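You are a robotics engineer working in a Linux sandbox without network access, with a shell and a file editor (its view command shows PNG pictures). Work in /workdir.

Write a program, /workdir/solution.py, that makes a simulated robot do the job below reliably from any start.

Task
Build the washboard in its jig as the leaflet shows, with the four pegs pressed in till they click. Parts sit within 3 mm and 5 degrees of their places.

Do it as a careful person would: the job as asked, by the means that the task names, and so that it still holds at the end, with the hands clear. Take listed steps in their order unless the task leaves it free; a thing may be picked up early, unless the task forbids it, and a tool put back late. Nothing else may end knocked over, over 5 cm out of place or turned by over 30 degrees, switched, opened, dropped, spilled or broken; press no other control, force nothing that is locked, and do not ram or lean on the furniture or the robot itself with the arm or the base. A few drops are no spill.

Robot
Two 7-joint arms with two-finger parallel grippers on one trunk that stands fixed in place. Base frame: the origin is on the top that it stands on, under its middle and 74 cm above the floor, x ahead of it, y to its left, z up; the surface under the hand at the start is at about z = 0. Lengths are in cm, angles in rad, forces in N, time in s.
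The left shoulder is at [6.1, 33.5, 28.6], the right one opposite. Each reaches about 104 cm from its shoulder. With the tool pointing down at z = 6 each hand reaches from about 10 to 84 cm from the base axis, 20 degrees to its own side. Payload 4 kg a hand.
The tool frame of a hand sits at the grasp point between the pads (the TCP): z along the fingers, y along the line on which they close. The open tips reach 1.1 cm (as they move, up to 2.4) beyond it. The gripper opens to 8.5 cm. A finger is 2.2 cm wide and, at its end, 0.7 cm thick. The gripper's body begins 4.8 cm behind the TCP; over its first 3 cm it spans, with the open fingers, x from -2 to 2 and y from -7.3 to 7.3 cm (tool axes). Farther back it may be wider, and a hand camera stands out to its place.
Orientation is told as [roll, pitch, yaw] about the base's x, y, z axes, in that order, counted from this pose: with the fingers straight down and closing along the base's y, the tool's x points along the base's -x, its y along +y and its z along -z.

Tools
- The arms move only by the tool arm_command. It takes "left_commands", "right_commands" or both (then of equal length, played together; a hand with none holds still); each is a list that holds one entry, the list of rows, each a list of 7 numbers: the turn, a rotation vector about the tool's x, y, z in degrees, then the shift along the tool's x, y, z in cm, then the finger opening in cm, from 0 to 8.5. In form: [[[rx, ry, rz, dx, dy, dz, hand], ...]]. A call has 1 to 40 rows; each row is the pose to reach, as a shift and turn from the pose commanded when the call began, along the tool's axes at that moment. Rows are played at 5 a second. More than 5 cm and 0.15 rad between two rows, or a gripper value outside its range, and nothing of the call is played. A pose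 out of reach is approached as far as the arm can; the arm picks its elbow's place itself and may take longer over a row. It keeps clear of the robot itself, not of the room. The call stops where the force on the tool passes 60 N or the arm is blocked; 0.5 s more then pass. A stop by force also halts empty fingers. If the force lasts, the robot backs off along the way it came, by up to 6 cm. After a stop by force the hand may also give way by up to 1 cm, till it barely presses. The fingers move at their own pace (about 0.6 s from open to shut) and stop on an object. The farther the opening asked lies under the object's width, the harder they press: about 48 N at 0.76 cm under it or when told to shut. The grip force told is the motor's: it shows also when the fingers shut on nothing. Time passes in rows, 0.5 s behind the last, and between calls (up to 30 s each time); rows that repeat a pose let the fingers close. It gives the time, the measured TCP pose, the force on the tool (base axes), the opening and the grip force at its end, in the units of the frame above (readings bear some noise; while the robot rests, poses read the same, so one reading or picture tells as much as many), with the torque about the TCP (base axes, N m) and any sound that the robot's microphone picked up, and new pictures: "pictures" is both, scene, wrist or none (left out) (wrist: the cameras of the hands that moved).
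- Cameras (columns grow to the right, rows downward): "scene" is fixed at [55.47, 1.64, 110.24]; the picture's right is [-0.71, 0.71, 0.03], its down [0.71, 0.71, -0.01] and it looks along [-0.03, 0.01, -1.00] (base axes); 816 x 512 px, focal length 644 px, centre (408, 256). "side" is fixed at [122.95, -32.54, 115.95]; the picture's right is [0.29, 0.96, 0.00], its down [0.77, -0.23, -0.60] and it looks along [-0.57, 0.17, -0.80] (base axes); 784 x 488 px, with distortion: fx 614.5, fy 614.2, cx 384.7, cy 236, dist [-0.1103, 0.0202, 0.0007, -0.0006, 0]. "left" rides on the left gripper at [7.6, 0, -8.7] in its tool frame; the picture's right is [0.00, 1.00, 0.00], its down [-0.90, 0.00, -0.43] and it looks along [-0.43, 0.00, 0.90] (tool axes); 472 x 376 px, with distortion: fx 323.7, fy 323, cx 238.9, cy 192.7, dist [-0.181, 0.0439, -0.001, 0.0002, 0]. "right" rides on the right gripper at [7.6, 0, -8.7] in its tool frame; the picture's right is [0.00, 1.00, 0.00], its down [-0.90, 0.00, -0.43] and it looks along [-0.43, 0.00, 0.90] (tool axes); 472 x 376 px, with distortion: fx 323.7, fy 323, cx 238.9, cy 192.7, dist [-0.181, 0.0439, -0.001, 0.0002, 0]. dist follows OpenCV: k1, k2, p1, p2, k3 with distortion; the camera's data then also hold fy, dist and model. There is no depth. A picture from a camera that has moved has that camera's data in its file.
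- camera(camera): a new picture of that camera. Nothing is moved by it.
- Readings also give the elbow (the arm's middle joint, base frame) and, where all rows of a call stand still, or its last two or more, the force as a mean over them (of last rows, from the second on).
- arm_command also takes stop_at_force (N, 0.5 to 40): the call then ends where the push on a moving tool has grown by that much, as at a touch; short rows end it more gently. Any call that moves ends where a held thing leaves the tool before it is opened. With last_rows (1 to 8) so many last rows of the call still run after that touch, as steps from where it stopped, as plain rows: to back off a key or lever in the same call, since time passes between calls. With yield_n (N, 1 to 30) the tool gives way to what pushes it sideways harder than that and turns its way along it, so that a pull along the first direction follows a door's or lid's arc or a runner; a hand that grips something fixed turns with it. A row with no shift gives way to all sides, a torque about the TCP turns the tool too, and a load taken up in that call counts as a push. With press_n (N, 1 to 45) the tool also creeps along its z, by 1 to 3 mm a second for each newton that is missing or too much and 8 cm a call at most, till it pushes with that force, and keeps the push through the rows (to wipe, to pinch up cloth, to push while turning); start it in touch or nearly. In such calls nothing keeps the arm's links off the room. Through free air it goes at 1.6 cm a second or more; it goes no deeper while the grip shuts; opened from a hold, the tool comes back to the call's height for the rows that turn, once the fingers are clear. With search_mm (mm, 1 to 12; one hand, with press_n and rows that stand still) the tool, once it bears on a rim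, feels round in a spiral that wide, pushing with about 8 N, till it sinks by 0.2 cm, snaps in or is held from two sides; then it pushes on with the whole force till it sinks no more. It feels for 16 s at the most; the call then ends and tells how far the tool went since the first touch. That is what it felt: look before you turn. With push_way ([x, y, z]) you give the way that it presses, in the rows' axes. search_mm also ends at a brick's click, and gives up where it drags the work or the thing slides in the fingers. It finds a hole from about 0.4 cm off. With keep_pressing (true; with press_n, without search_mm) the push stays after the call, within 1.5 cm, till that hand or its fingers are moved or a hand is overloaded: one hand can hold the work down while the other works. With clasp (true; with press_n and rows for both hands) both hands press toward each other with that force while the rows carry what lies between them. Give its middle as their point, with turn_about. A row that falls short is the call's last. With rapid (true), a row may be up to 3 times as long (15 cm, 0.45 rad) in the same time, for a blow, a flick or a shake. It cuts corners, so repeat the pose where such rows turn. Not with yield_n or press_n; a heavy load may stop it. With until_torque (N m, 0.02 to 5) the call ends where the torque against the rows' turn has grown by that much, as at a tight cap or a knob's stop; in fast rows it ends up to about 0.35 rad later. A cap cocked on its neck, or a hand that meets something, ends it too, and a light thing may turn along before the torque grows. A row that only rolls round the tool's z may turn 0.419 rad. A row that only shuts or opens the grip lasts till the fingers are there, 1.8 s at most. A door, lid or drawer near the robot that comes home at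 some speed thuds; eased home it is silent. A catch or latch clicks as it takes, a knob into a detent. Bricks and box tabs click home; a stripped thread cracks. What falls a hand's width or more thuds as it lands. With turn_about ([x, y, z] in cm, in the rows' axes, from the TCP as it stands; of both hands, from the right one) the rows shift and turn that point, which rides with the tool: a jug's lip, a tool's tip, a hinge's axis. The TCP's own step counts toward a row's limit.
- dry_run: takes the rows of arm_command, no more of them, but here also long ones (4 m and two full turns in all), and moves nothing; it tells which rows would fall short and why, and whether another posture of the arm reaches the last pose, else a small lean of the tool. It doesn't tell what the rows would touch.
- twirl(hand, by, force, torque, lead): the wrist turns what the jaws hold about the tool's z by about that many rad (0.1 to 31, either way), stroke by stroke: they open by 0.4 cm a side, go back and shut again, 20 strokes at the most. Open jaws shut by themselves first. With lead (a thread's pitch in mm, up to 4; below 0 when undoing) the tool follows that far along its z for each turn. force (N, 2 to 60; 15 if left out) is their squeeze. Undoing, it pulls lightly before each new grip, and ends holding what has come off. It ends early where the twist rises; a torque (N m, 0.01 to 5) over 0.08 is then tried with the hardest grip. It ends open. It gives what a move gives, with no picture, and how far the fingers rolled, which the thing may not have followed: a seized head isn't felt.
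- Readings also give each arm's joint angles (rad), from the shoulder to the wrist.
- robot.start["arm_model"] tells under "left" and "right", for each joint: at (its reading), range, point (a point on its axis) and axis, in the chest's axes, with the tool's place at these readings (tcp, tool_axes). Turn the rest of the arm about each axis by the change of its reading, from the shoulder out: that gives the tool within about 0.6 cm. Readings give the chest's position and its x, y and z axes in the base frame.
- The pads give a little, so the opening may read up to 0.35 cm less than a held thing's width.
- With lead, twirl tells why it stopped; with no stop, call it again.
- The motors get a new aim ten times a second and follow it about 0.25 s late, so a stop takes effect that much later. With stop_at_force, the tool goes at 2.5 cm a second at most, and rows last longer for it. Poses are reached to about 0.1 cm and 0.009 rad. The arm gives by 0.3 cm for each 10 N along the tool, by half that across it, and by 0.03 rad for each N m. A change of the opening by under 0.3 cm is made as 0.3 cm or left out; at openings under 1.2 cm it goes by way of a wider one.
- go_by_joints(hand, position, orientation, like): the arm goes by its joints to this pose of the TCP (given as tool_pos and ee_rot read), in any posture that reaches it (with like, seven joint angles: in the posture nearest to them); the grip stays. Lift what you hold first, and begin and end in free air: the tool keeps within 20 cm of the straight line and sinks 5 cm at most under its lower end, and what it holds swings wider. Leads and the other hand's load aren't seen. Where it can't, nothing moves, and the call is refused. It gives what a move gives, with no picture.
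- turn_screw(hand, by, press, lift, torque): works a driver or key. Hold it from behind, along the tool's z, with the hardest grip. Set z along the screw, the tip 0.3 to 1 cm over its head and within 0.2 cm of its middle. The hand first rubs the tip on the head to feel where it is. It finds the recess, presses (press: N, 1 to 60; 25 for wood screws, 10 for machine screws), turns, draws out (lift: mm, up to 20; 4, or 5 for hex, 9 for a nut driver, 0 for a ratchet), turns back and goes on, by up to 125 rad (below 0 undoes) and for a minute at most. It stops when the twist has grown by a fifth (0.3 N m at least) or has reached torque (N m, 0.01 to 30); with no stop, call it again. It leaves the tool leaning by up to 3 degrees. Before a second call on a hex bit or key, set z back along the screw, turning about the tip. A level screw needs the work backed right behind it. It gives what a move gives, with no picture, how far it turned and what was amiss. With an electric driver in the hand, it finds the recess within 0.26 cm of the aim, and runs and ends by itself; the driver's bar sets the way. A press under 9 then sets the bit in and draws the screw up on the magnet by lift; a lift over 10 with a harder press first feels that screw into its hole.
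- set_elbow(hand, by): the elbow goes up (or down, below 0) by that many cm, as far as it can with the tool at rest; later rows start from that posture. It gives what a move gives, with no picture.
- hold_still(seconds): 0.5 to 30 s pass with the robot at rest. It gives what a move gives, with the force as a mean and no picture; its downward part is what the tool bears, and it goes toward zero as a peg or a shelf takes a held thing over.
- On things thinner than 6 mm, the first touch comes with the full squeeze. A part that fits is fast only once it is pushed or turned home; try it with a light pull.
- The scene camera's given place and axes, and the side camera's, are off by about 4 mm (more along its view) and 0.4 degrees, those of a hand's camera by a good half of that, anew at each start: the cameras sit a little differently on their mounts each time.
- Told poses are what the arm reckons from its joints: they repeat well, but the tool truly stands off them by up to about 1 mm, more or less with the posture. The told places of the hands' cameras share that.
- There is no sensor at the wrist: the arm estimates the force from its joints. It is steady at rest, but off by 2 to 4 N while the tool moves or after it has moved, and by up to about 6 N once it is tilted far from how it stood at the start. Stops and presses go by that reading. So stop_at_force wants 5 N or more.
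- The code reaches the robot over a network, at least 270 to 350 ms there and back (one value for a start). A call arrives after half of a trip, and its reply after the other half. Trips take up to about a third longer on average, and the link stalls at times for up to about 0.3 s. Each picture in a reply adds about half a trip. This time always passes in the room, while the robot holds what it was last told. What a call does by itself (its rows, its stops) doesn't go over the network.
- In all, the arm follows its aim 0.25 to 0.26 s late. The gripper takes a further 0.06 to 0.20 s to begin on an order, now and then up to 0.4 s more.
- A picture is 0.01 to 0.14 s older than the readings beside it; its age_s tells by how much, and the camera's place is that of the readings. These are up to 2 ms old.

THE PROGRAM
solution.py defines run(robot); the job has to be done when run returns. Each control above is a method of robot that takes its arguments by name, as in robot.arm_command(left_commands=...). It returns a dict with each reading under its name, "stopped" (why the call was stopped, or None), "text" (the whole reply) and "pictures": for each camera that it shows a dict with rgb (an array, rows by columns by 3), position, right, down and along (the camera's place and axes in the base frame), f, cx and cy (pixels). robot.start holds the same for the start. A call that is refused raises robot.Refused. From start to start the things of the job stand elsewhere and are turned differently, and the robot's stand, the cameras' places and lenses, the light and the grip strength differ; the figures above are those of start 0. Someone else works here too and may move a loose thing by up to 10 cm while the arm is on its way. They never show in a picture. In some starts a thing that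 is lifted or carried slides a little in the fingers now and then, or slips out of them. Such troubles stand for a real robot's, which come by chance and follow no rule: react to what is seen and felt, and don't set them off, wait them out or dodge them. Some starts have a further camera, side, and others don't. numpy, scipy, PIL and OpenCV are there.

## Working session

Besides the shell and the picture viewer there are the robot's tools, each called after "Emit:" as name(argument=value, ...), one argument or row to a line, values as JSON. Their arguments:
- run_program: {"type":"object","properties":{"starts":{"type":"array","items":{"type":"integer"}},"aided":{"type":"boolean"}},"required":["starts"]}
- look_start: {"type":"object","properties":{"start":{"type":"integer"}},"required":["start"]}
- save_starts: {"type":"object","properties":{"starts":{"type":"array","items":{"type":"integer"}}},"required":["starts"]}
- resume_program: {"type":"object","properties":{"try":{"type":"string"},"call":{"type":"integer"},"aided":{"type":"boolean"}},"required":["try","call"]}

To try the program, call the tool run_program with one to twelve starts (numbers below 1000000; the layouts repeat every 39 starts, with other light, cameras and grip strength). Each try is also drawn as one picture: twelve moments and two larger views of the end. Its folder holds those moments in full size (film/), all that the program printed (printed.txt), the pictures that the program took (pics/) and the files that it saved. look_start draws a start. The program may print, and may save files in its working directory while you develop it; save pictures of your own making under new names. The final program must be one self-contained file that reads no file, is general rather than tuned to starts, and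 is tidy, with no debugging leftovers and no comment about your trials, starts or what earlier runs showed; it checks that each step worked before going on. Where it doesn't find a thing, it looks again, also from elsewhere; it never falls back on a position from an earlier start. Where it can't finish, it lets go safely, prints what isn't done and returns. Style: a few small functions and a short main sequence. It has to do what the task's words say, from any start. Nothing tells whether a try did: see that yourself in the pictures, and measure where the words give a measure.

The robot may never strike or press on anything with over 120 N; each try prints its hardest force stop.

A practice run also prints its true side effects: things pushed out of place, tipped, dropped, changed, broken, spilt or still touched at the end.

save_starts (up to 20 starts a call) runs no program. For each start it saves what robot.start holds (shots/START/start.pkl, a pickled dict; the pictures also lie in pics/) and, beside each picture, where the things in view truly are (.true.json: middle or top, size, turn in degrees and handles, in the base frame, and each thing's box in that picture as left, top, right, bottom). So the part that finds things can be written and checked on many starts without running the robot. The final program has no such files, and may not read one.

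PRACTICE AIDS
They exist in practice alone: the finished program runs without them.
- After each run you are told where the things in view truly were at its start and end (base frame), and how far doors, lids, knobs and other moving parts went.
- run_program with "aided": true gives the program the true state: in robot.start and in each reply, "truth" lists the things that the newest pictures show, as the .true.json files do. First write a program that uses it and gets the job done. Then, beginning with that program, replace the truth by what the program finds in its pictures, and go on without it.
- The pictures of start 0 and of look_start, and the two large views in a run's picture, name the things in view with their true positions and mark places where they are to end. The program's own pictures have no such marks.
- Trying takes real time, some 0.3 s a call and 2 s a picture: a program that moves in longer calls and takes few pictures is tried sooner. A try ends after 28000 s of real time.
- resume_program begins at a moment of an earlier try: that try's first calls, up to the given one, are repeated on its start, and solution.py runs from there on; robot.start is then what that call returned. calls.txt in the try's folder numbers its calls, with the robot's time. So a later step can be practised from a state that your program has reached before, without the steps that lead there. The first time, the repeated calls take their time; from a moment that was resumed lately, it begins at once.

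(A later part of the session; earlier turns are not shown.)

```bash
cd /workdir && cat src/50_find.py src/60_bench.py
```

```text
# ---------------------------------------------------------------- finding things

WHOLE_TABLE = (45, -5), (40, 50)                # its middle and half its size
CELL = 1 / 3                                    # of the maps that things are looked for in
DARK, RED, GREY, PALE = (-1, 0, 0), (1, -1, 0), (-1, 0, 1), (-1, 1, 0)   # weights of log red, green and blue


def ring(inner, outer, z, counts, x=0.0, y=0.0):
    """Pairs of points, one on an inner and one on an outer rectangle."""
    pairs = []
    for side in (-1, 1):
        pairs += [((x + k, y + side * inner[1], z), (x + k, y + side * outer[1], z))
                  for k in np.linspace(-inner[0], inner[0], counts[0] + 2)[1:-1]]
        pairs += [((x + side * inner[0], y + k, z), (x + side * outer[0], y + k, z))
                  for k in np.linspace(-inner[1], inner[1], counts[1] + 2)[1:-1]]
    return pairs


def cue(tint, contrast, share, *pairs):
    """In each pair of points the first has more of the tint, by about the contrast, in this share of the views."""
    return tint, contrast, share, np.concatenate(pairs).astype(float)


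LABELS = [((x, 3, 1), (x, -3, 1)) for x in (-16.8, -16, -15.2, -14.4, 14.8, 15.6, 16.4, 17.2)]
LOOKS = {   # for each kind: the height of its frame, how many turns to try, and its cues
    "jig": (0, 180, cue(DARK, 0.5, 0.5, ring((18.2, 3.2), (19.8, 4.8), 0.5, (10, 4)), LABELS)),
    "leg": (1.8, 240, cue(DARK, 0.9, 0.5, *(ring((0.2, 0.25), (1.15, 1.2), 2.8, (1, 1), x) for x in MORTISES))),
    "head board": (7.3, 72, cue(RED, 0.4, 0.5, *(ring((2.4, 0), (3.8, 2.5), z, (3, 1)) for z in (5, 9, 13)))),
    "leaflet": (0, 90, cue(GREY, 0.4, 0.8, ring((19.5, 8.2), (22.5, 11.2), 0, (8, 4)),
                           *(ring((19.5, 0), (23, 6), z, (counts, 1), y=z / 2 - 9.4) for z, counts in ((8, 0), (16, 0), (24, 6))))),
    "ribbed panel": (7.3, 72, cue(GREY, 0.3, 0.8, *(ring((5.5, 0), (7, 2.5), z, (4, 1)) for z in (5, 9, 13)))),
    "rail": (9.4, 1, cue(DARK, 0.7, 0.6, ring((0, 0), (0.55, 0.55), 17.8, (1, 1))),
             cue(RED, 0.15, 0.9, *(ring((0.3, 0.3), (2.6, 2.6), z, (1, 1)) for z in (5, 10, 15)))),
    "rail tray": (0, 120, cue(PALE, 0.1, 0.5, ring((5.9, 11.4), (7.1, 12.6), 0.6, (6, 10)))),
    "leg tray": (0, 120, cue(PALE, 0.1, 0.5, ring((17.9, 5.4), (19.1, 6.6), 0.6, (14, 5)))),
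}


def tint_map(views, tinted, points, share):
    """The tint that a share of the views has at a grid of points; NaN where none shows them."""
    layers = np.sort([sample(image, view.pixels(points)) for view, image in zip(views, tinted)], axis=0)
    rank = np.maximum(np.isfinite(layers).sum(0, keepdims=True) - 1, 0) * (1 - share)
    return np.mean([np.take_along_axis(layers, k.astype(int), 0)[0] for k in (rank, rank + 0.5)], axis=0)


def scan(views, looks, middle, half, known, count):
    """The level poses in a rectangle of the table that best have these looks, with their scores from 0 to 1."""
    height, turns, *cues = looks
    yaws = np.arange(turns) * 2 * np.pi / turns
    corner, (rows, columns) = np.subtract(middle, half), (int(2 * size / CELL) for size in half)
    scores = np.zeros((turns, rows, columns), np.float32)
    for tint, contrast, share, pairs in cues:
        margin = int(norm(pairs[..., :2], axis=-1).max() / CELL) + 2
        ground = corner + CELL * (np.dstack(np.indices((rows + 2 * margin, columns + 2 * margin))) - margin)
        tinted = [view.tinted(tint, known) / contrast for view in views]
        for z in np.unique(pairs[..., 2]):
            plane = tint_map(views, tinted, np.dstack([ground, np.full(ground.shape[:2], z)]), share)
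            for yaw, score in zip(yaws, scores):
                for ends in np.rint(apply(turn(z=yaw), pairs[pairs[:, 0, 2] == z])[..., :2] / CELL).astype(int) + margin:
                    more, less = (plane[i:i + rows, j:j + columns] for i, j in ends)
                    score += np.fmin(np.fmax(more - less, 0), 1) / (len(pairs) * len(cues))
    best = scores.max(0)
    peaks = sorted(np.argwhere(best == cv2.dilate(best, np.ones((9, 9)))).tolist(), key=lambda peak: -best[tuple(peak)])
    return [(level(*corner + CELL * np.array([i, j]), height, yaws[scores[:, i, j].argmax()]), best[i, j])
            for i, j in peaks[:count]]


SWAYS = [(0, y + 6.5 * lean, 0, lean, 0, yaw)
         for y, lean, yaw in product((-1.2, 0, 1.2), (-0.04, 0.04), (-0.15, 0, 0.15))]
TRIES = {   # for each kind: the least merit of a find, and the changes of a pose to start a fit from
    "jig": (0.25, []), "leg": (0.4, [(0, 0, -0.3, roll, 0, 0) for roll in (-0.25, 0.25)]),
    "rail tray": (0.18, []), "leg tray": (0.15, []), "leaflet": (0.15, [(0, y, 0, 0, 0, 0) for y in (-1.5, 1.5)]),
    "rail": (0.22, [(0, 0, 0, 0, 0, k * np.pi / 6) for k in range(1, 6)]),
    "head board": (0.25, SWAYS), "ribbed panel": (0.18, [*SWAYS, (0.87, 0, 0, 0, 0, 0), (-0.87, 0, 0, 0, 0, 0)]),
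}


def best_fit(views, kind, pose, boxes):
    """The best of the fits that start at the pose and around it."""
    things = [Thing(kind, pose @ twist(np.array(change, float))) for change in (np.zeros(6), *TRIES[kind][1])]
    return max((fit(views, thing, thing.spread, boxes) for thing in things), key=lambda result: result[1])


def dark_spots(views, known):
    """Places on the table where the head of a peg may be, the likeliest first."""
    spots = []
    for z in (0.9, 1.8, 2.8):
        looks = z, 1, cue(DARK, 0.8, 0.6, ring((0.45, 0.45), (1.9, 1.9), z, (2, 2)))
        spots += scan(views, looks, *WHOLE_TABLE, known, 12)
    return [pose[:3, 3] for pose, score in sorted(spots, key=lambda spot: -spot[1]) if score > 0.3]


def peg_at(views, head, boxes):
    """The pose of a peg whose head is near this point, and how well the pictures bear it out."""
    slants = [turn(z=yaw) @ turn(y=np.pi / 2) for yaw in np.arange(12) * np.pi / 6] + [np.eye(4), turn(y=np.pi)]
    pose, support = frame(head) @ shift(z=-PEG_HALF / 2), 0
    for _ in range(2):
        head = frame(apply(pose, PEG_HALF / 2 * UP))
        pegs = [Thing("peg", head @ slant @ shift(z=-PEG_HALF / 2)) for slant in slants]
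        fits = [fit(views, peg, peg.spread, boxes, reaches=(12, 6, 3, 2)) for peg in pegs]
        pose, support = max([(pose, support), *fits], key=lambda result: result[1])
    return pose, support


def find(views, kind, middle, half, known):
    """The things of a kind in a rectangle of the table, the surest first."""
    finds = []
    for rough, score in scan(views, LOOKS[kind], middle, half, known, 10):
        pose, support = best_fit(views, kind, rough, known)
        finds.append((score * support, Thing(kind, pose)))
    things = []
    for merit, thing in sorted(finds, key=lambda pair: -pair[0]):
        if merit > TRIES[kind][0] and all(distance(thing.pose, other.pose) > 2.2 for other in things):
            things.append(thing)
    return things


# ---------------------------------------------------------------- the bench

TABLE = box((50, 0, -10), (200, 200, 10))
COUNTS = {"leg": 2, "rail": 4, "peg": 4}           # of all other kinds there is one
LOOKOUTS = ((42, 36, 40, -1.57, 0), (66, 28, 36, np.pi, 0.45), (62, 10, 36, np.pi, 0.3), (46, 8, 38, 1.4, 0),
            (30, 20, 40, np.pi, 0))                # x, y, z, yaw and tilt of the left tool; the right one mirrors them
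IN_HAND = np.array([0.4, 0.06, 0.4, 0.01, 0.05, 0.01])   # how far a load may have moved, along and about the tool's axes
BORNE_OUT = 0.4                                    # the least support of a measurement


class Bench:
    """The arms and all that is known of the things on the table."""

    def __init__(self, robot):
        self.robot = robot
        self.arms = [Arm(robot, "left"), Arm(robot, "right")]
        self.things = []

    def all(self, kind, built=None):
        return [thing for thing in self.things if thing.kind == kind and built in (None, thing.built)]

    def boxes(self, *but):
        return [one for thing in self.things if thing not in but for one in thing.boxes()]

    def solids(self, arm, *but):
        """What the arm has to keep clear of, once the other one is at rest."""
        other, = (self.lookout(one, 0) for one in self.arms if one is not arm)
        return [TABLE, box(other[:3, 3] + 20 * UP, (8, 6, 22)), *self.boxes(*but)]

    @staticmethod
    def lookout(arm, number, aside=0.0):
        """A pose high over the table; the first is where the arm rests."""
        x, y, z, yaw, tilt = LOOKOUTS[number]
        side = np.sign(arm.shoulder[1])
        return level(x - 4 * aside, side * (y + 6 * aside), z, side * (yaw + 0.4 * aside)) @ DOWN @ turn(y=tilt)

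    def wake(self):
        """Raise both arms and bring them to rest in the posture that all later moves start from."""
        for arm in self.arms:
            calibrate(arm, [], [])
            arm.play(line(arm.aim, arm.raised(arm.aim, 38 - arm.aim[2, 3]), 3))
        for arm in self.arms:
            arm.go_by_joints(self.lookout(arm, 0))
            arm.go(self.lookout(arm, 0))

    def rest(self, arm):
        if distance(arm.aim, self.lookout(arm, 0)) > 1:
            arm.travel(self.lookout(arm, 0), self.solids(arm, arm.load))

    def travel(self, arm, pose):
        """Take the arm to the pose clear of everything, with the other arm out of the way."""
        for other in self.arms:
            if other is not arm:
                self.rest(other)
        arm.travel(pose, self.solids(arm, arm.load))

    def views_from(self, arm, poses):
        """Pictures from those of the poses that the arm can get to."""
        views = []
        for pose in poses:
            if arm.way_to(pose, self.solids(arm, arm.load)):
                self.travel(arm, pose)
                views.append(arm.look())
        return views

    def missing(self, kind):
        return COUNTS.get(kind, 1) - len(self.all(kind))

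    def search(self, views, kind):
        """Add the things of a kind that are still missing, as far as the pictures show them."""
        near = [(thing.pose[:2, 3], (15, 15)) for thing in self.all("head board", False) if kind == "ribbed panel"]
        for region in (*near, WHOLE_TABLE):
            if self.missing(kind):
                self.things += find(views, kind, *region, self.boxes())[:self.missing(kind)]

    def survey(self, kinds):
        """Look the table over, again from other places if need be, till the things of these kinds are found."""
        for aside in (0, 1, -0.5):
            seen = {arm: self.views_from(arm, [self.lookout(arm, k, aside) for k in range(len(LOOKOUTS))])
                    for arm in self.arms}
            for kind in kinds:
                self.search(sum(seen.values(), []), kind)
                if kind in ("leg", "rail") and not self.all(kind, True):
                    for arm, views in seen.items():
                        calibrate(arm, views, [*self.all("leg"), *self.all("rail"), *self.all("jig")])
            if not any(map(self.missing, kinds)):
                break
        return sum(seen.values(), [])

    def measure(self, views, thing, spread=None):
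        """Correct the pose of a thing that has hardly moved; True if the pictures bear it out."""
        pose, support = refit(views, thing, thing.spread if spread is None else spread, self.boxes(thing))
        if support > BORNE_OUT:
            thing.pose = pose
        return support > BORNE_OUT

    def measure_load(self, arm, view, spread=IN_HAND):
        """Correct how the load sits in the hand; True if the picture bears it out."""
        arm.load.pose = view.tool @ arm.hold
        far = 5.0 if arm.load.kind == "rail" else 2.0
        slides = [np.r_[-UP @ view.tool[:3, :3] * by, 0, 0, 0] for by in np.arange(0.4, far * spread[2] / IN_HAND[2], 0.4)]
        pose, support = refit([view], arm.load, spread, self.boxes(arm.load), view.tool, slides)
        if support > BORNE_OUT:
            arm.load.pose, arm.hold = pose, inv(view.tool) @ pose
        return support > BORNE_OUT
```

```bash
cd /workdir && cat src/70_work.py src/80_pegs.py src/90_main.py
```

```text
# ---------------------------------------------------------------- moving a part

SPARE = 1.2                                        # how much wider than a part the fingers are beside it
EITHER_WAY = [np.eye(4), turn(z=np.pi)]


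class Seat:
    """A place for a part: what bears it, its pose on those, the turns that fit as well, and how deep it goes in."""

    def __init__(self, kind, supports, where, turns, depth):
        self.kind, self.supports, self.where, self.turns, self.depth = kind, supports, where, turns, depth


def peg_grasps():
    """The head between the finger tips, with the hand at any slant to the peg."""
    for slant, spin, depth, side in product(np.radians([0, 30, 45, 60, 75, 90, 135]), np.arange(24) * np.pi / 12,
                                            (0.3, 0.45, 0.7), (-0.3, 0, 0.3)):
        for way in EITHER_WAY[:1 + (slant > 0)]:
            tips = shift(z=PEG_HALF / 2) @ turn(z=spin) @ turn(y=slant) @ DOWN @ shift(side, z=depth)
            yield tips @ way, 0.3 * min(slant, 0.5) + 0.5 * (0.7 - depth) + 0.2 * abs(side)


def grasps(kind):
    """Ways to take a part: tool poses in its frame, and what speaks against each."""
    if kind == "peg":
        ways = list(peg_grasps())
    elif kind == "leg":
        ways = [(shift(x, z=-0.6) @ way @ DOWN, 0.1 * abs(x)) for x in (0, -1.5, 1.5, -3, 3) for way in EITHER_WAY]
    else:
        z = RAIL_END - 5.6 if kind == "rail" else BOARD_HALF_HEIGHT - 3.4
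        ways = [(shift(z=z) @ way @ DOWN @ turn(y=tilt), abs(tilt)) for way in EITHER_WAY for tilt in (0, -0.25, 0.25)]
    tips, costs = map(np.array, zip(*ways))
    return tips @ shift(z=-tip_reach(WIDTHS[kind])), costs


def strain(bench, arm, part, poses, rise):
    """For tool poses at a part: below 0 if the arm is easy there and that much higher, infinite if it cannot be there."""
    room = np.minimum(arm.posture(poses)[3], arm.posture(shift(z=rise) @ poses)[3])
    free, able = np.zeros(len(poses)), (room > 0) & (poses[:, 2, 2] < 0.05)
    if able.any():
        free[able] = arm.clearance(poses[able], WIDTHS[part.kind] + SPARE, bench.solids(arm, part))
    return np.where(free > 0.05, -np.minimum(room, 0.5) - np.minimum(free, 0.2), np.inf)


def plan(bench, parts, seat):
    """The best part for the seat, with the arm, the grasp and the turn in the seat; None if there is no way."""
    holds, costs = grasps(seat.kind)
    goals = seat.where() @ np.array(seat.turns)
    best, least = None, np.inf
    for part, arm in product(parts, bench.arms):
        taking = costs + strain(bench, arm, part, part.pose @ holds, 4)
        for k in np.argsort(taking)[:np.isfinite(taking).sum()]:
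            if taking[k] - 0.7 >= least:
                break
            total = taking[k] + strain(bench, arm, part, goals @ holds[k], seat.depth + 1)
            if seat.kind == "rail":
                foot = apply(seat.where(), [(x, 0, -4.5) for x in (-1.3, 1.3)])
                total += [hidden(eye + 2 * UP, foot, bench.boxes(part)).mean() for eye in (goals @ holds[k] @ arm.camera)[:, :3, 3]]
            ends = shift(z=4) @ part.pose @ holds[k], shift(z=seat.depth + 1) @ goals[total.argmin()] @ holds[k]
            if total.min() < least and route(arm, *ends, bench.solids(arm, part), WIDTHS[part.kind],
                                             placed(inv(holds[k]), part.shape.boxes)):
                best, least = (part, arm, holds[k], seat.turns[total.argmin()]), total.min()
    return best


def look_over(bench, arm, pose, height):
    """Two pictures from above a tool pose, one from each side."""
    across = np.cross(pose[:3, 0], UP) / norm(pose[:2, 0])
    sides = [arm.raised(frame(side * across) @ pose, height) for side in (-4, 4)]
    return bench.views_from(arm, sorted(sides, key=lambda side: distance(side, arm.aim)))


def approach(bench, seat):
    """Choose a loose part for the seat, and go and measure it; gives the plan for it."""
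    measured = []
    while True:
        choice = plan(bench, measured or bench.all(seat.kind, False), seat)
        if choice is None:
            raise Stuck(f"there is no {seat.kind} that a hand can take to its place")
        if measured:
            return choice
        part, arm, grasp, _ = choice
        arm.opening = 6.5
        views = look_over(bench, arm, part.pose @ grasp, 9)
        part.pose, support = best_fit(views, part.kind, part.pose, bench.boxes(part))
        if support < BORNE_OUT:
            raise Stuck(f"the {part.kind} is not where it was")
        measured = [part]


def pick(bench, part, arm, grasp):
    """Close the fingers on the part and lift it clear of its holder."""
    width, take = WIDTHS[part.kind], part.pose @ grasp
    arm.opening = width + SPARE
    bench.travel(arm, arm.raised(take, 7))
    if not bench.measure([arm.look()], part, part.spread * [1, 1, 0.01, 0.01, 0.01, 0.3]):
        raise Stuck(f"the {part.kind} is not where it was")
    take = part.pose @ grasp
    if not arm.feel(take, 10, step=0.4):
        raise Stuck(f"the fingers met something beside the {part.kind}")
    arm.set_opening(0)
    if abs(arm.gap - width + 0.1) > 0.3:
        raise Stuck(f"the fingers missed the {part.kind}")
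    square = untwist(inv(arm.pose) @ take) * [1, 0, 1, 0, 1, 0]     # the pads centre the part and set it square
    arm.load, arm.hold = part, twist(square) @ inv(grasp)
    bench.measure_load(arm, arm.look(), IN_HAND * [1, 1, 0.05, 1, 0.05, 1])
    low = arm.aim, part.pose[2, 3]
    if not (arm.feel(shift(z=4) @ arm.aim, 30, step=0.5) and bench.measure_load(arm, arm.look())
            and part.pose[2, 3] > low[1] + 3):
        arm.feel(low[0], 8, step=0.3)
        release(arm)
        raise Stuck(f"the {part.kind} did not come up with the hand")


def check_load(bench, arm, view):
    if not bench.measure_load(arm, view):
        raise Stuck(f"the {arm.load.kind} has turned in the hand")


def insert(bench, arm, seat, way):
    """Lower the load into its seat; if it catches, lift it, measure anew and try a little to one side."""
    def tool(height, aside=(0, 0)):
        return shift(z=height) @ seat.where() @ shift(*aside) @ way @ inv(arm.hold)

    for aside in ((0, 0), (0, 0), (0.15, 0), (-0.15, 0), (0, 0.15), (0, -0.15)):
        views = look_over(bench, arm, tool(0), seat.depth + (5 if seat.kind == "rail" else 3))
        check_load(bench, arm, views[-1] if views else arm.look())
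        if not all([bench.measure(views, support) for support in seat.supports]):
            raise Stuck(f"what is to bear the {seat.kind} is not where it was")
        bench.travel(arm, tool(seat.depth + 0.8, aside))
        check_load(bench, arm, arm.look())
        arm.go(tool(seat.depth + 0.3, aside))
        entry = max(seat.depth - 2.5, 0)
        if arm.feel(tool(entry - 0.1, aside), 12, step=0.15) and (not entry or arm.feel(tool(-0.1), 18, step=0.3)):
            return
        check_load(bench, arm, arm.look())
        if arm.load.pose[2, 3] - seat.where()[2, 3] < 0.25:
            return
        arm.go(shift(z=seat.depth + 1 + seat.where()[2, 3] - arm.load.pose[2, 3]) @ arm.aim, step=1)
    raise Stuck(f"the {seat.kind} does not go into its place")


def release(arm):
    part, arm.load = arm.load, None
    arm.set_opening(WIDTHS[part.kind] + SPARE)
    arm.go(shift(z=6) @ arm.aim)


def put_in(bench, seat):
    """Bring a loose part into the seat and see that it sits; gives the part."""
    part, arm, grasp, way = approach(bench, seat)
    pick(bench, part, arm, grasp)
    insert(bench, arm, seat, way)
    release(arm)
    part.pose, arm.opening = seat.where(), 6.5
    views = look_over(bench, arm, arm.aim, 3)
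    seen = bench.measure(views, part, (0.05 if part.kind in BOARDS else 0.3, 0.3, 0.2, 0.01, 0.01, 0.05))
    off = untwist(inv(seat.where()) @ part.pose)
    if not seen or norm(off[:3]) > 0.3 or norm(off[3:]) > 0.09:
        raise Stuck(f"the {part.kind} does not sit in its place")
    part.pose, part.built = seat.where() @ level(*off[:2], 0, off[5]), True
    return part


# ---------------------------------------------------------------- pegs

AROUND = [turn(z=yaw) for yaw in np.arange(24) * np.pi / 12]


def look_around(bench, point, arm=None, away=17):
    """Close pictures of a point from three sides."""
    options = []
    for one in [arm] if arm else bench.arms:
        poses = np.array([one.looking_at(point, way @ DOWN, away) for way in AROUND])
        room = np.where(one.clearance(poses, OPEN, bench.solids(one)) > 1, one.posture(poses)[3], -1)
        options.append((np.minimum(room, 0.5).sum(), one, poses[room > 0]))
    _, arm, poses = max(options, key=lambda option: option[0])
    if len(poses) < 3:
        return look_around(bench, point, arm, away + 6) if away < 30 else []
    poses = poses[np.argsort(arm.posture(poses)[0][:, 6])]
    arm.opening = OPEN
    return bench.views_from(arm, poses[[int(len(poses) * share) for share in (0.2, 0.5, 0.8)]])


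def upright_frame(pose):
    """The same peg's pose with its y axis level, and set plumb if it nearly is."""
    axis = pose[:3, 2]
    slant = np.arccos(np.clip(axis[2], -1, 1))
    if min(slant, np.pi - slant) < 0.15:
        slant = np.pi * round(slant / np.pi)
    head = apply(pose, PEG_HALF / 2 * UP)
    return frame(head) @ turn(z=np.arctan2(axis[1], axis[0])) @ turn(y=slant) @ shift(z=-PEG_HALF / 2)


def find_pegs(bench):
    """Look for the loose pegs from above, and then at each from near."""
    views = bench.survey(("rail tray", "leg tray"))
    looked = []
    for spot in dark_spots(views, bench.boxes(*bench.all("rail tray"), *bench.all("leg tray"))):
        if bench.missing("peg") and all(norm(spot - other) > 1.8 for other in looked):
            pose, support = peg_at(look_around(bench, spot), spot, bench.boxes())
            looked.append(spot)
            if support > 0.55:
                bench.things.append(Thing("peg", upright_frame(pose)))
                looked.append(apply(pose, PEG_HALF / 2 * UP))


# ---------------------------------------------------------------- the job

WOOD = ("leg", "jig", "head board", "leaflet", "rail", "ribbed panel")


def in_jig(jig):
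    return Seat("leg", [jig], lambda: jig.pose @ shift(z=JIG_TOP + 1), [np.eye(4)], 1.2)


def in_mortise(leg, x):
    return Seat("rail", [leg], lambda: leg.pose @ shift(x, z=1 + RAIL_BODY), EITHER_WAY, RAIL_END - RAIL_BODY)


def along_rails(rails, spots, z):
    """The level pose whose x axis best has the rails at these spots."""
    places = np.array([rail.pose[:3, 3] for rail in rails])
    along = (spots - np.mean(spots)) @ places
    return level(*places.mean(0) + z * UP, np.arctan2(along[1], along[0])) @ shift(-np.mean(spots))


def in_grooves(kind, rails):
    return Seat(kind, rails, lambda: along_rails(rails, (-1, 1), BOARD_HALF_HEIGHT - RAIL_BODY), EITHER_WAY,
                RAIL_BODY + RAIL_END)


def on_tenons(rails):
    return Seat("leg", rails, lambda: along_rails(rails, MORTISES, RAIL_BODY + 1), [np.eye(4)], RAIL_END - RAIL_BODY)


def build(bench):
    """Do those steps of the leaflet that are still to do."""
    if not bench.all("leg", True):
        put_in(bench, in_jig(*bench.all("jig")))
    leg = min(bench.all("leg", True), key=lambda one: one.pose[2, 3])
    for x in MORTISES[len(bench.all("rail", True)):]:
        put_in(bench, in_mortise(leg, x))
    rails = sorted(bench.all("rail"), key=lambda rail: (inv(leg.pose) @ rail.pose)[0, 3])
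    for kind, pair in zip(BOARDS, (rails[:2], rails[2:])):
        if not bench.all(kind, True):
            put_in(bench, in_grooves(kind, pair))
    if bench.all("leg", False):
        put_in(bench, on_tenons(rails))
    find_pegs(bench)


def run(robot):
    bench = Bench(robot)
    bench.wake()
    bench.survey(WOOD)
    try:
        build(bench)
    except Stuck as trouble:
        print(trouble)
```

```bash
cd /workdir && cat dev/log.py smoke.py dev/mockhooks.py resume.sh build.sh showfit.py offline.py; ls runs/018_start12 | head -30; grep -n "== checkpoint" runs/018_start12/log.txt; tail -30 runs/018_start12/log.txt
```

```text
# ======== DEV HOOKS
import pickle as _pk, os as _os
_print=print;_LOG=open('log.txt','w')
def print(*a,**k):
    _print(*a,file=_LOG,flush=True)
    if not str(a[0]).startswith((' ','==','##')): _print(*a)
np.set_printoptions(precision=2,suppress=True,linewidth=200)
_N=[0]; _B=[None]
def _s(T):
    u=untwist(T); return '[%.2f %.2f %.2f | %.1f %.1f %.1f]'%(*u[:3],*np.degrees(u[3:]))
def _t(T):
    l,y=lean_and_yaw(T); return '[%.2f %.2f %.2f | lean %.1f %.1f yaw %.1f]'%(*T[:3,3],*np.degrees(l[:2]),np.degrees(y))
_play=Arm.play
def _logplay(self,poses,**o):
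    ok=_play(self,poses,**o);r=self.reply;h=self.hand
    ex=[l for l in r['text'].split('\n') if not l.startswith(('left_','right_','time','chest','left joints allow','right joints allow','stops so'))]
    e=untwist(inv(poses[-1])@self.pose)
    print('  t%.0f %s n%d %s err[%.2f %.2f %.2f|%.1f %.1f %.1f] F%s gap %.2f/%.0f q3=%.1f q7=%.1f'%(r['time'],h[0],len(poses),_t(self.pose),*e[:3],*np.degrees(e[3:]),r[h+'_contact_force'],self.gap,r[h+'_grasp_force'],r[h+'_joint angles'][2],r[h+'_joint angles'][6]),o or '',' | '.join(ex)[:400])
    return ok
Arm.play=_logplay
_look=Arm.look
def _loglook(self):
    v=_look(self);_N[0]+=1;v.n=_N[0];v.saved=1
    _pk.dump(dict(pic=v.pic,mount=inv(v.told)@v.pose,tool=v.tool,fingers=v.fingers,hand=self.hand),open('view%03d.pkl'%v.n,'wb'))
    return v
Arm.look=_loglook
_vinit=View.__init__
def _loginit(self,picture,*a,**k):
    _vinit(self,picture,*a,**k);self.pic=picture
View.__init__=_loginit
_F=[0]
_FITS=[];_QUIET=[0]

class _Counted:
    def __init__(s,robot,n=0): s._r=robot;s.n=n;s.start=robot.start;s.Refused=robot.Refused
    def __getattr__(s,k):
        f=getattr(s._r,k)
        def g(*a,**kw):
            s.n+=1;return f(*a,**kw)
        return g
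def checkpoint(bench):
    r=bench.robot
    def strip(o): return {k:v for k,v in vars(o).items() if k not in('robot','arms','shape')}
    things=[(t.kind,strip(t)) for t in bench.things]
    st=dict(things=things,arms=[{**strip(a),'reply':{k:v for k,v in a.reply.items() if k not in('pictures','truth')},'load':bench.things.index(a.load) if a.load else None} for a in bench.arms],n=r.n,bench={k:v for k,v in strip(bench).items() if k not in ('things','views')})
    _pk.dump(st,open('ck%03d.pkl'%r.n,'wb'));print('== checkpoint',r.n,[t.kind for t in bench.things if t.built][-1:])
def restore(robot,st):
    b=Bench.__new__(Bench);b.robot=_Counted(robot,st['n']);b.things=[];b.arms=[];b.views=[];vars(b).update(st.get('bench',{}))
    for k,d in st['things']:
        t=Thing(k,d['pose']);vars(t).update(d);b.things.append(t)
    for d in st['arms']:
        a=Arm.__new__(Arm);vars(a).update(d);a.robot=b.robot;a.load=None if d['load'] is None else b.things[d['load']];b.arms.append(a)
    return b

_Bi=Bench.__init__
def _binit(self,robot): _Bi(self,_Counted(robot))
Bench.__init__=_binit
_put_in=put_in
def put_in(bench,seat,*a,**k):
    checkpoint(bench);print('#### put_in',seat.kind);return _put_in(bench,seat,*a,**k)
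def _quiet(name):
    f=globals()[name]
    def g(*a,**k):
        _QUIET[0]+=1
        try: return f(*a,**k)
        finally: _QUIET[0]-=1
    globals()[name]=g
_quiet('find');_quiet('refit');_quiet('best_fit')
def _note(views,thing,pose,sup,boxes,pivot,spread,tag=''):
    if _QUIET[0]: return
    pv=thing.pose if pivot is None else pivot;_F[0]+=1
    print('    fit#%d %s%s %s views %s sup %.2f -> %s delta %s'%(_F[0],thing.kind,'' if pivot is None else ' INHAND',tag,[getattr(v,'n',0) for v in views],sup,_s(pose),_s(inv(pv)@pose@inv(thing.pose)@pv)))
    _FITS.append(dict(views=[getattr(v,'n',0) for v in views],kind=thing.kind,prior=thing.pose,pose=pose,sup=sup,spread=spread,boxes=list(boxes),pivot=pivot))
    _pk.dump(_FITS,open('fits.pkl','wb'))
_refit=refit;_best=best_fit
def refit(views,thing,spread,boxes,pivot=None,starts=()):
    r=_refit(views,thing,spread,boxes,pivot,starts);_note(views,thing,*r,boxes,pivot,spread);return r
def best_fit(views,kind,pose,boxes):
    r=_best(views,kind,pose,boxes);_note(views,Thing(kind,pose),*r,boxes,None,None,'BEST');return r
_survey=Bench.survey
def _logsurvey(self,*a,**k):
    r=_survey(self,*a,**k)
    for t in self.things: print('  STOCK',t.kind,t.built,_s(t.pose))
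    for a in self.arms: print('  mount',untwist(a.mount)*[1,1,1,1e3,1e3,1e3])
    return r
Bench.survey=_logsurvey

_quiet('peg_at');_peg_at=peg_at
def peg_at(views,head,boxes):
    r=_peg_at(views,head,boxes);_note(views,Thing('peg',frame(head)),*r,boxes,None,None,'AT %s axis %s'%(head,r[0][:3,2]));return r
_find_pegs=find_pegs
def find_pegs(bench):
    checkpoint(bench);print('#### find_pegs');_find_pegs(bench);checkpoint(bench)
"""kinematic mock: planning and control flow on saved layouts, with perfect sight. usage: smoke.py [log] starts.."""
import sys,os,glob,pickle,time,traceback,io,contextlib
os.environ['OMP_NUM_THREADS']='1'
import numpy as np
from multiprocessing import Pool
from tr import truth
LOG='log' in sys.argv
src=''.join(open(f).read() for f in sorted(glob.glob('/workdir/src/[0-9]*.py')))
NAMES={'washboard jig':'jig','washboard leg':'leg','washboard rail':'rail','washboard leaflet':'leaflet','rail board':'rail tray','leg board':'leg tray'}
def job(s):
    G={};exec(compile(src,'src','exec'),G);g=type('G',(),{k:staticmethod(v) if callable(v) and not isinstance(v,type) else v for k,v in G.items() if not k.startswith('__')})
    T=[]
    for t in truth(s):
        k=NAMES.get(t['name'],t['name']);c=list(t['centre'])
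        if k in('jig','leaflet','rail tray','leg tray'): c[2]=0
        p=g.level(*c,np.radians(t['yaw']))
        if k=='peg' and t['tilt']>1:
            p=PEGS(s,t,g)
        T.append((k,p))
    class R:
        Refused=KeyError
        def __init__(r):
            r.start=pickle.load(open(f'/workdir/shots/{s}/start.pkl','rb'));r.t=0;r.n=0;r.arms={};r.state={k:v for k,v in r.start.items() if k not in('pictures',)}
            r.pose={h:g.frame(r.start[h+'_tool_pos'],g.Rotation.from_euler('xyz',r.start[h+'_ee_rot']).as_matrix())@g.DOWN for h in('left','right')}
            r.cam={h:np.linalg.inv(r.pose[h])@g.View(r.start['pictures'][h]).told for h in r.pose};r.width=3.2
        def reply(r,text=''):
            r.n+=1
            for h,p in r.pose.items():
                r.state[h+'_tool_pos']=p[:3,3].copy();r.state[h+'_ee_rot']=g.Rotation.from_matrix((p@g.DOWN)[:3,:3]).as_euler('xyz')
            r.state.update(time=r.t,stopped=None,text=text);return dict(r.state)
        def arm_command(r,**k):
            for h in r.pose:
                if h+'_commands' in k:
                    rows=np.array(k[h+'_commands'][0]);assert 1<=len(rows)<=40
                    P=[r.pose[h]]+[r.pose[h]@g.twist(np.r_[x[3:6],np.radians(x[:3])]) for x in rows]
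                    for a,b in zip(P,P[1:]):
                        d=g.untwist(np.linalg.inv(a)@b);assert np.linalg.norm(d[:3])<5 and np.linalg.norm(d[3:])<.15,d
                    r.pose[h]=P[-1];r.state[h+'_finger_gap']=rows[-1,6] if rows[-1,6]>0 else r.width;r.t+=len(rows)/5+.9
            return r.reply('click' if 'press_n' in k else '')
        def hold_still(r,seconds): r.t+=seconds;return r.reply()
        def go_by_joints(r,hand,position,orientation,like):
            r.pose[hand]=g.frame(position,g.Rotation.from_euler('xyz',orientation).as_matrix())@g.DOWN;return r.reply()
        def camera(r,camera):
            c=r.pose[camera]@r.cam[camera];p=dict(r.start['pictures'][camera]);p.update(rgb=p['rgb'][:8,:8],position=c[:3,3],right=c[:3,0],down=c[:3,1],along=c[:3,2]);r.t+=.6;r.n+=1
            return dict(pictures={camera:p})
    r=R();used=set()
    def find(views,kind,middle,half,known):
        out=[]
        for i,(k,p) in enumerate(T):
            if k==kind and i not in used: used.add(i);out.append(G['Thing'](k,p))
        if not out and kind in('leaflet',): out=[G['Thing'](kind,g.level(22,-20,0,2.36))]
        return out
    G['find']=find;G['fit']=lambda views,thing,*a,**k:(thing.pose,.9);G['calibrate']=lambda *a:None
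    _pick=G['pick']
    def pick(bench,part,arm,grasp,*a,**k):
        r.width=G['WIDTHS'][part.kind];notes.append(arm.hand[0]+part.kind[:2]+(('%.0f'%np.degrees(np.arccos(np.clip(-grasp[2,2],-1,1)))) if part.kind=='peg' else ''));return _pick(bench,part,arm,grasp,*a,**k)
    G['pick']=pick;notes=[]
    if os.path.exists('/workdir/dev/mockhooks.py'): exec(open('/workdir/dev/mockhooks.py').read(),dict(G=G,g=g,T=T,r=r,np=np,notes=notes))
    if LOG:
        os.chdir('/tmp');exec(open('/workdir/dev/log.py').read(),G)
    out=io.StringIO();t0=time.time()
    with contextlib.redirect_stdout(out):
        try: G['run'](r)
        except Exception: print(traceback.format_exc()[-900:])
    return '%d: t%.0f n%d cpu%.0f %s | %s'%(s,r.t,r.n,time.time()-t0,' '.join(notes),out.getvalue().strip().replace('\n',' ; ')[:1200])
def PEGS(s,t,g):
    f='/workdir/pegtruth.pkl'
    if os.path.exists(f):
        for p in pickle.load(open(f,'rb')).get(s,[]):
            if np.linalg.norm(p[:3,3]-t['centre'])<.5: return p
    return g.level(*t['centre'],np.radians(t['yaw']))@g.turn(x=np.radians(t['tilt']))
if __name__=='__main__':
    S=[int(a) for a in sys.argv[1:] if a.isdigit()] or range(39)
    with Pool(2) as P:
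        for o in P.imap(job,S): print(o,flush=True)
_P=[p for k,p in T if k=='peg']
G['dark_spots']=lambda views,known:[g.apply(p,[0,0,.6]) for p in _P]
G['peg_at']=lambda views,head,boxes:(min(_P,key=lambda p:np.linalg.norm(p[:3,3]-head)),.9)
#!/bin/bash
# ./resume.sh RUNNUMBER CALL [extra dev files]: builds solution.py that restores the checkpoint and calls RESUME(bench) (default build)
cd /workdir; f=$(ls runs/$1*/ck$(printf %03d $2).pkl); shift; shift
python3 - "$f" <<'PY'
import sys,base64,zlib
b=base64.b64encode(zlib.compress(open(sys.argv[1],'rb').read())).decode()
open('/workdir/dev/_resume.py','w').write(f'''
def RESUME(bench): build(bench)
def run(robot):
    import base64,zlib
    bench=restore(robot,_pk.loads(zlib.decompress(base64.b64decode("{b}"))))
    try: RESUME(bench)
    except Stuck as e: print('STUCK',e)
''')
PY
./build.sh dev/log.py dev/_resume.py "$@"
#!/bin/bash
cd /workdir; cat src/[0-9]*.py "$@" > solution.py; python3 -m py_compile solution.py && wc -l solution.py
import sys,pickle,numpy as np,cv2,glob,os
from offline import *
def loadview(d,n):
    r=pickle.load(open(f'{d}/view{n:03d}.pkl','rb'));v=View(r['pic'],r['mount'],r['tool'],r['fingers']);v.pic=r['pic'];v.n=n;v.hand=r.get('hand');return v
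def rundir(a):
    r,s=a.split('/') if '/' in a else (a,'*')
    return glob.glob(f'/workdir/runs/{r}_start{s}')[0]
def draw(v,items,z=2,im=None,crop=None):
    if im is None: im=cv2.resize(bgr(v.pic['rgb']),None,fx=z,fy=z,interpolation=cv2.INTER_CUBIC)
    P=[]
    for th,pose,boxes in items:
        _,e=sighting(v,th,pose,boxes)
        if not len(e): continue
        uv,n,w=nearest_edges(v,e,inv(v.pose)@pose,2);p=v.pixels(apply(pose,e[:,0]));P.append(p)
        for a,b,c in zip(p,uv,w):
            cv2.circle(im,tuple(((a+.5)*z*16-8).astype(int)),20,(0,255,0) if np.linalg.norm(a-b)<.8 and c>.2 else (255,0,255),-1,cv2.LINE_AA,4)
    if crop and P:
        P=np.concatenate(P);c=((P.min(0)+P.max(0))/2*z).astype(int);h=crop//2
        c=np.clip(c,h,np.array(im.shape[1::-1])-h);im=im[c[1]-h:c[1]+h,c[0]-h:c[0]+h]
    return im
if __name__=='__main__':
    # showfit.py zoom crop RUN/START:fit[+fit][@viewindex] ...
    z=float(sys.argv[1]);crop=int(sys.argv[2]);ims=[];L=[]
    for a in sys.argv[3:]:
        r,f=a.split(':');d=rundir(r);F=pickle.load(open(d+'/fits.pkl','rb'));f,_,vi=f.partition('@')
        fs=[F[int(k)-1] for k in f.split('+')]
        for n in ([fs[0]['views'][int(vi)]] if vi else fs[0]['views'][:3]):
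            ims.append(draw(loadview(d,n),[(Thing(f['kind'],f['pose']),f['pose'],f['boxes']) for f in fs],z,crop=crop));L.append(a+' v%d'%n)
    mont(ims,'/workdir/v/a.png',min(len(ims),max(1,1560//ims[0].shape[1])),1,L)
"""dev helpers: the program's code in a namespace + fake robot from saved starts"""
import sys,pickle,numpy as np,cv2,glob,os,time
exec(''.join(open(f).read() for f in sorted(glob.glob('/workdir/src/[0-9]*.py'))))
from tr import truth
from mont import mont
np.set_printoptions(precision=2,suppress=True,linewidth=200)
class Fake:
    Refused=Exception
    def __init__(s,n): s.start=pickle.load(open(f'/workdir/shots/{n%39}/start.pkl','rb'))
NAMES={'washboard jig':'jig','washboard leg':'leg','washboard rail':'rail','washboard leaflet':'leaflet','rail board':'rail tray','leg board':'leg tray'}
def true_poses(s):
    out=[]
    for t in truth(s%39):
        k=NAMES.get(t['name'],t['name']);c=list(t['centre'])
        if k in('jig','leaflet','rail tray','leg tray','panel board','pen pot'): c[2]=0
        out.append((k,level(*c,np.radians(t['yaw'])),t))
    return out
def bgr(im): return np.clip(im,0,255).astype(np.uint8)[:,:,::-1].copy()
def survey_views(d,tag='survey',mounts=None):
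    V=[]
    for r in pickle.load(open(d+'/survey.pkl','rb')):
        if tag in (None,r['tag']):
            v=View(r['pic'],mounts[r['hand']] if mounts else np.eye(4),r['tool'],placed(r['tool'],finger_boxes(r['gap'])));v.hand=r['hand'];v.pic=r['pic'];V.append(v)
    return V
def calib(views,things,others=[],verbose=False):
    x=np.zeros(6+3*len(things))
    def poses(x): return [t.pose@level(*x[6+3*k:8+3*k],0,x[8+3*k]) for k,t in enumerate(things)]
    for reaches in ((6,4),(3,2),(2,2)):
        P=poses(x)
        for v in views: v.pose=v.told@twist(x[:6])
        items=[(v,k,sighting(v,t,P[k],[b for o in things+others if o is not t for b in o.boxes()])) for v in views for k,t in enumerate(things)]
        items=[i for i in items if len(i[2][1])>10]
        def pf(x):
            M=twist(x[:6]);P=poses(x)
            return [inv(v.told@M)@P[k] for v,k,_ in items]
        x,sup=align([i[2] for i in items],pf,[.25]*3+[.005]*3+[.3,.3,.03]*len(things),x,reaches)
    return x,sup
calls.txt
ck027.pkl
ck054.pkl
ck081.pkl
ck106.pkl
ck132.pkl
ck159.pkl
ck189.pkl
ck216.pkl
film
film.png
fits.pkl
log.txt
pics
printed.txt
solution.py
view001.pkl
view002.pkl
view003.pkl
view004.pkl
view005.pkl
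view006.pkl
view007.pkl
view008.pkl
view009.pkl
view010.pkl
view011.pkl
view012.pkl
view013.pkl
view014.pkl
28:== checkpoint 27 []
54:== checkpoint 54 ['leg']
80:== checkpoint 81 ['rail']
105:== checkpoint 106 ['rail']
130:== checkpoint 132 ['rail']
155:== checkpoint 159 ['rail']
183:== checkpoint 189 ['rail']
210:== checkpoint 216 ['ribbed panel']
    fit#57 ribbed panel INHAND  views [78] sup 0.97 -> [45.96 0.63 25.18 | 0.2 -0.1 89.8] delta [-0.00 -0.00 0.00 | -0.0 0.0 0.0]
  t442 l n2 [46.06 0.58 29.97 | lean 0.4 0.1 yaw 89.8] err[0.05 -0.07 0.10|-0.1 -0.1 -0.2] F[-0.2, 0.3, 0.1] gap 0.59/35 q3=-0.9 q7=0.5  
  t447 l n20 [46.04 0.63 27.17 | lean 0.4 0.1 yaw 89.8] err[-0.00 -0.05 0.00|-0.1 -0.1 -0.2] F[2.4, -0.8, 0.9] gap 0.59/35 q3=-0.9 q7=0.5 {'stop_at_force': 12} 
  t457 l n42 [46.03 0.60 14.96 | lean 0.4 0.1 yaw 89.8] err[0.03 -0.04 -0.19|-0.1 -0.1 -0.2] F[0.9, 0.0, 4.5] gap 0.59/35 q3=-0.9 q7=0.4 {'stop_at_force': 18} 
  t459 l n3 [46.03 0.62 14.96 | lean 0.4 0.1 yaw 89.8] err[0.01 -0.04 -0.19|-0.1 -0.1 -0.2] F[1.1, -0.3, 1.6] gap 1.80/0 q3=-0.9 q7=0.4  
  t461 l n4 [46.01 0.64 20.80 | lean 0.4 0.1 yaw 89.8] err[-0.01 -0.02 -0.03|-0.1 -0.1 -0.2] F[0.6, 0.3, -0.3] gap 1.80/0 q3=-0.9 q7=0.4  
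  t463 l n6 [49.99 0.59 23.75 | lean 0.4 0.1 yaw 89.3] err[0.03 0.01 0.03|-0.1 -0.0 0.4] F[0.9, -0.3, -1.1] gap 6.51/0 q3=-0.9 q7=0.6  
  t466 l n7 [42.03 0.67 23.79 | lean 0.3 -0.0 yaw 89.9] err[-0.02 -0.03 -0.01|0.0 0.1 -0.2] F[2.1, -0.3, -0.1] gap 6.51/0 q3=-0.9 q7=0.4  
    fit#58 ribbed panel  views [79, 80] sup 0.98 -> [46.02 0.64 9.45 | 0.2 -0.2 89.8] delta [-0.01 -0.03 0.01 | 0.0 -0.2 0.1]
== checkpoint 216 ['ribbed panel']
#### put_in leg
  t475 l n34 [42.01 36.00 39.97 | lean -0.1 -0.3 yaw -90.3] err[-0.00 0.01 0.03|-0.3 -0.1 0.3] F[1.3, -0.7, -0.2] gap 6.51/0 q3=-0.2 q7=-1.5  
  t483 r n30 [61.32 -0.60 12.49 | lean 0.1 -0.5 yaw 90.4] err[-0.05 0.12 0.04|0.0 0.0 -0.0] F[0.1, -1.3, 1.1] gap 6.49/0 q3=-0.1 q7=-2.1  
  t485 r n7 [69.20 -0.63 12.51 | lean 0.1 -0.4 yaw 90.5] err[-0.08 0.02 0.02|-0.1 0.0 -0.1] F[-1.8, -2.8, 1.3] gap 6.49/0 q3=-0.1 q7=-2.0  
    fit#59 leg BEST views [81, 82] sup 0.65 -> [65.40 -0.61 1.84 | 1.0 1.1 90.2] delta [0.01 0.06 -0.03 | 1.8 0.2 -0.1]
  t488 r n5 [65.37 -0.54 10.49 | lean -0.0 1.3 yaw 90.4] err[-0.07 0.07 0.01|0.1 -0.1 -0.2] F[-0.5, -1.3, 0.3] gap 4.40/0 q3=-0.1 q7=-2.1  
    fit#60 leg  views [83] sup 0.71 -> [65.38 -0.62 1.84 | 1.0 1.1 90.2] delta [-0.01 0.01 -0.00 | 0.0 0.0 -0.0]
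  t493 r n18 [65.41 -0.54 3.52 | lean -0.0 1.3 yaw 90.4] err[-0.08 0.01 -0.02|0.1 -0.1 -0.2] F[0.1, -1.4, -0.4] gap 4.40/0 q3=-0.1 q7=-2.1 {'stop_at_force': 10} 
  t495 r n3 [65.40 -0.55 3.53 | lean -0.0 1.3 yaw 90.4] err[-0.07 0.02 -0.03|0.1 -0.1 -0.2] F[-0.2, -1.6, -0.4] gap 3.19/36 q3=-0.1 q7=-2.1  
    fit#61 leg INHAND  views [84] sup 0.70 -> [65.28 -0.65 1.83 | 1.0 1.1 90.2] delta [-0.01 0.01 0.00 | -0.0 -0.0 0.2]
  t498 r n8 [65.39 -0.63 7.52 | lean -0.0 1.3 yaw 90.5] err[0.01 0.03 -0.02|0.1 -0.1 -0.2] F[-0.7, -1.8, -1.6] gap 3.19/36 q3=-0.1 q7=-2.1 {'stop_at_force': 30} 
    fit#62 leg INHAND  views [85] sup 0.70 -> [65.24 -0.69 5.77 | 1.2 0.9 90.3] delta [-0.04 0.00 0.06 | -0.0 -0.2 -0.0]
  t503 r n16 [49.98 -3.11 23.65 | lean -0.1 0.2 yaw 89.8] err[0.01 0.00 -0.01|-0.3 -0.0 -0.0] F[-0.6, -1.5, -1.5] gap 3.19/35 q3=-0.1 q7=-2.2  
  t505 r n7 [42.02 -3.06 23.65 | lean -0.1 0.1 yaw 89.8] err[-0.01 -0.04 -0.01|-0.2 -0.0 -0.0] F[-0.6, -2.0, -2.1] gap 3.19/36 q3=-0.1 q7=-2.3  
    fit#63 leg INHAND  views [87] sup 0.82 -> [41.93 -3.17 21.89 | 0.1 0.2 89.6] delta [0.02 -0.00 0.00 | -0.0 0.2 -0.0]
    fit#64 rail  views [86, 87] sup 0.00 -> [45.87 -18.32 9.50 | -0.0 -0.0 90.3] delta [0.00 0.00 0.00 | 0.0 0.0 0.0]
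    fit#65 rail  views [86, 87] sup 0.60 -> [45.79 -11.16 9.50 | -0.0 -0.0 89.9] delta [-0.07 0.10 0.00 | -0.0 0.0 1.0]
    fit#66 rail  views [86, 87] sup 0.62 -> [45.91 -6.15 9.50 | -0.0 -0.0 88.8] delta [-0.05 0.05 0.00 | -0.0 0.0 -0.8]
    fit#67 rail  views [86, 87] sup 0.29 -> [45.76 7.61 9.50 | -0.0 -0.0 89.8] delta [0.22 0.27 0.00 | 0.0 0.0 -0.5]
what is to bear the leg is not where it was
```

```bash
cd /workdir && python3 showfit.py 1.6 0 018/12:63+64+65+66+67@0 018/12:65+64+66+67@0 018/12:57 018/12:58@0 && echo ok
```

```text
ok
```

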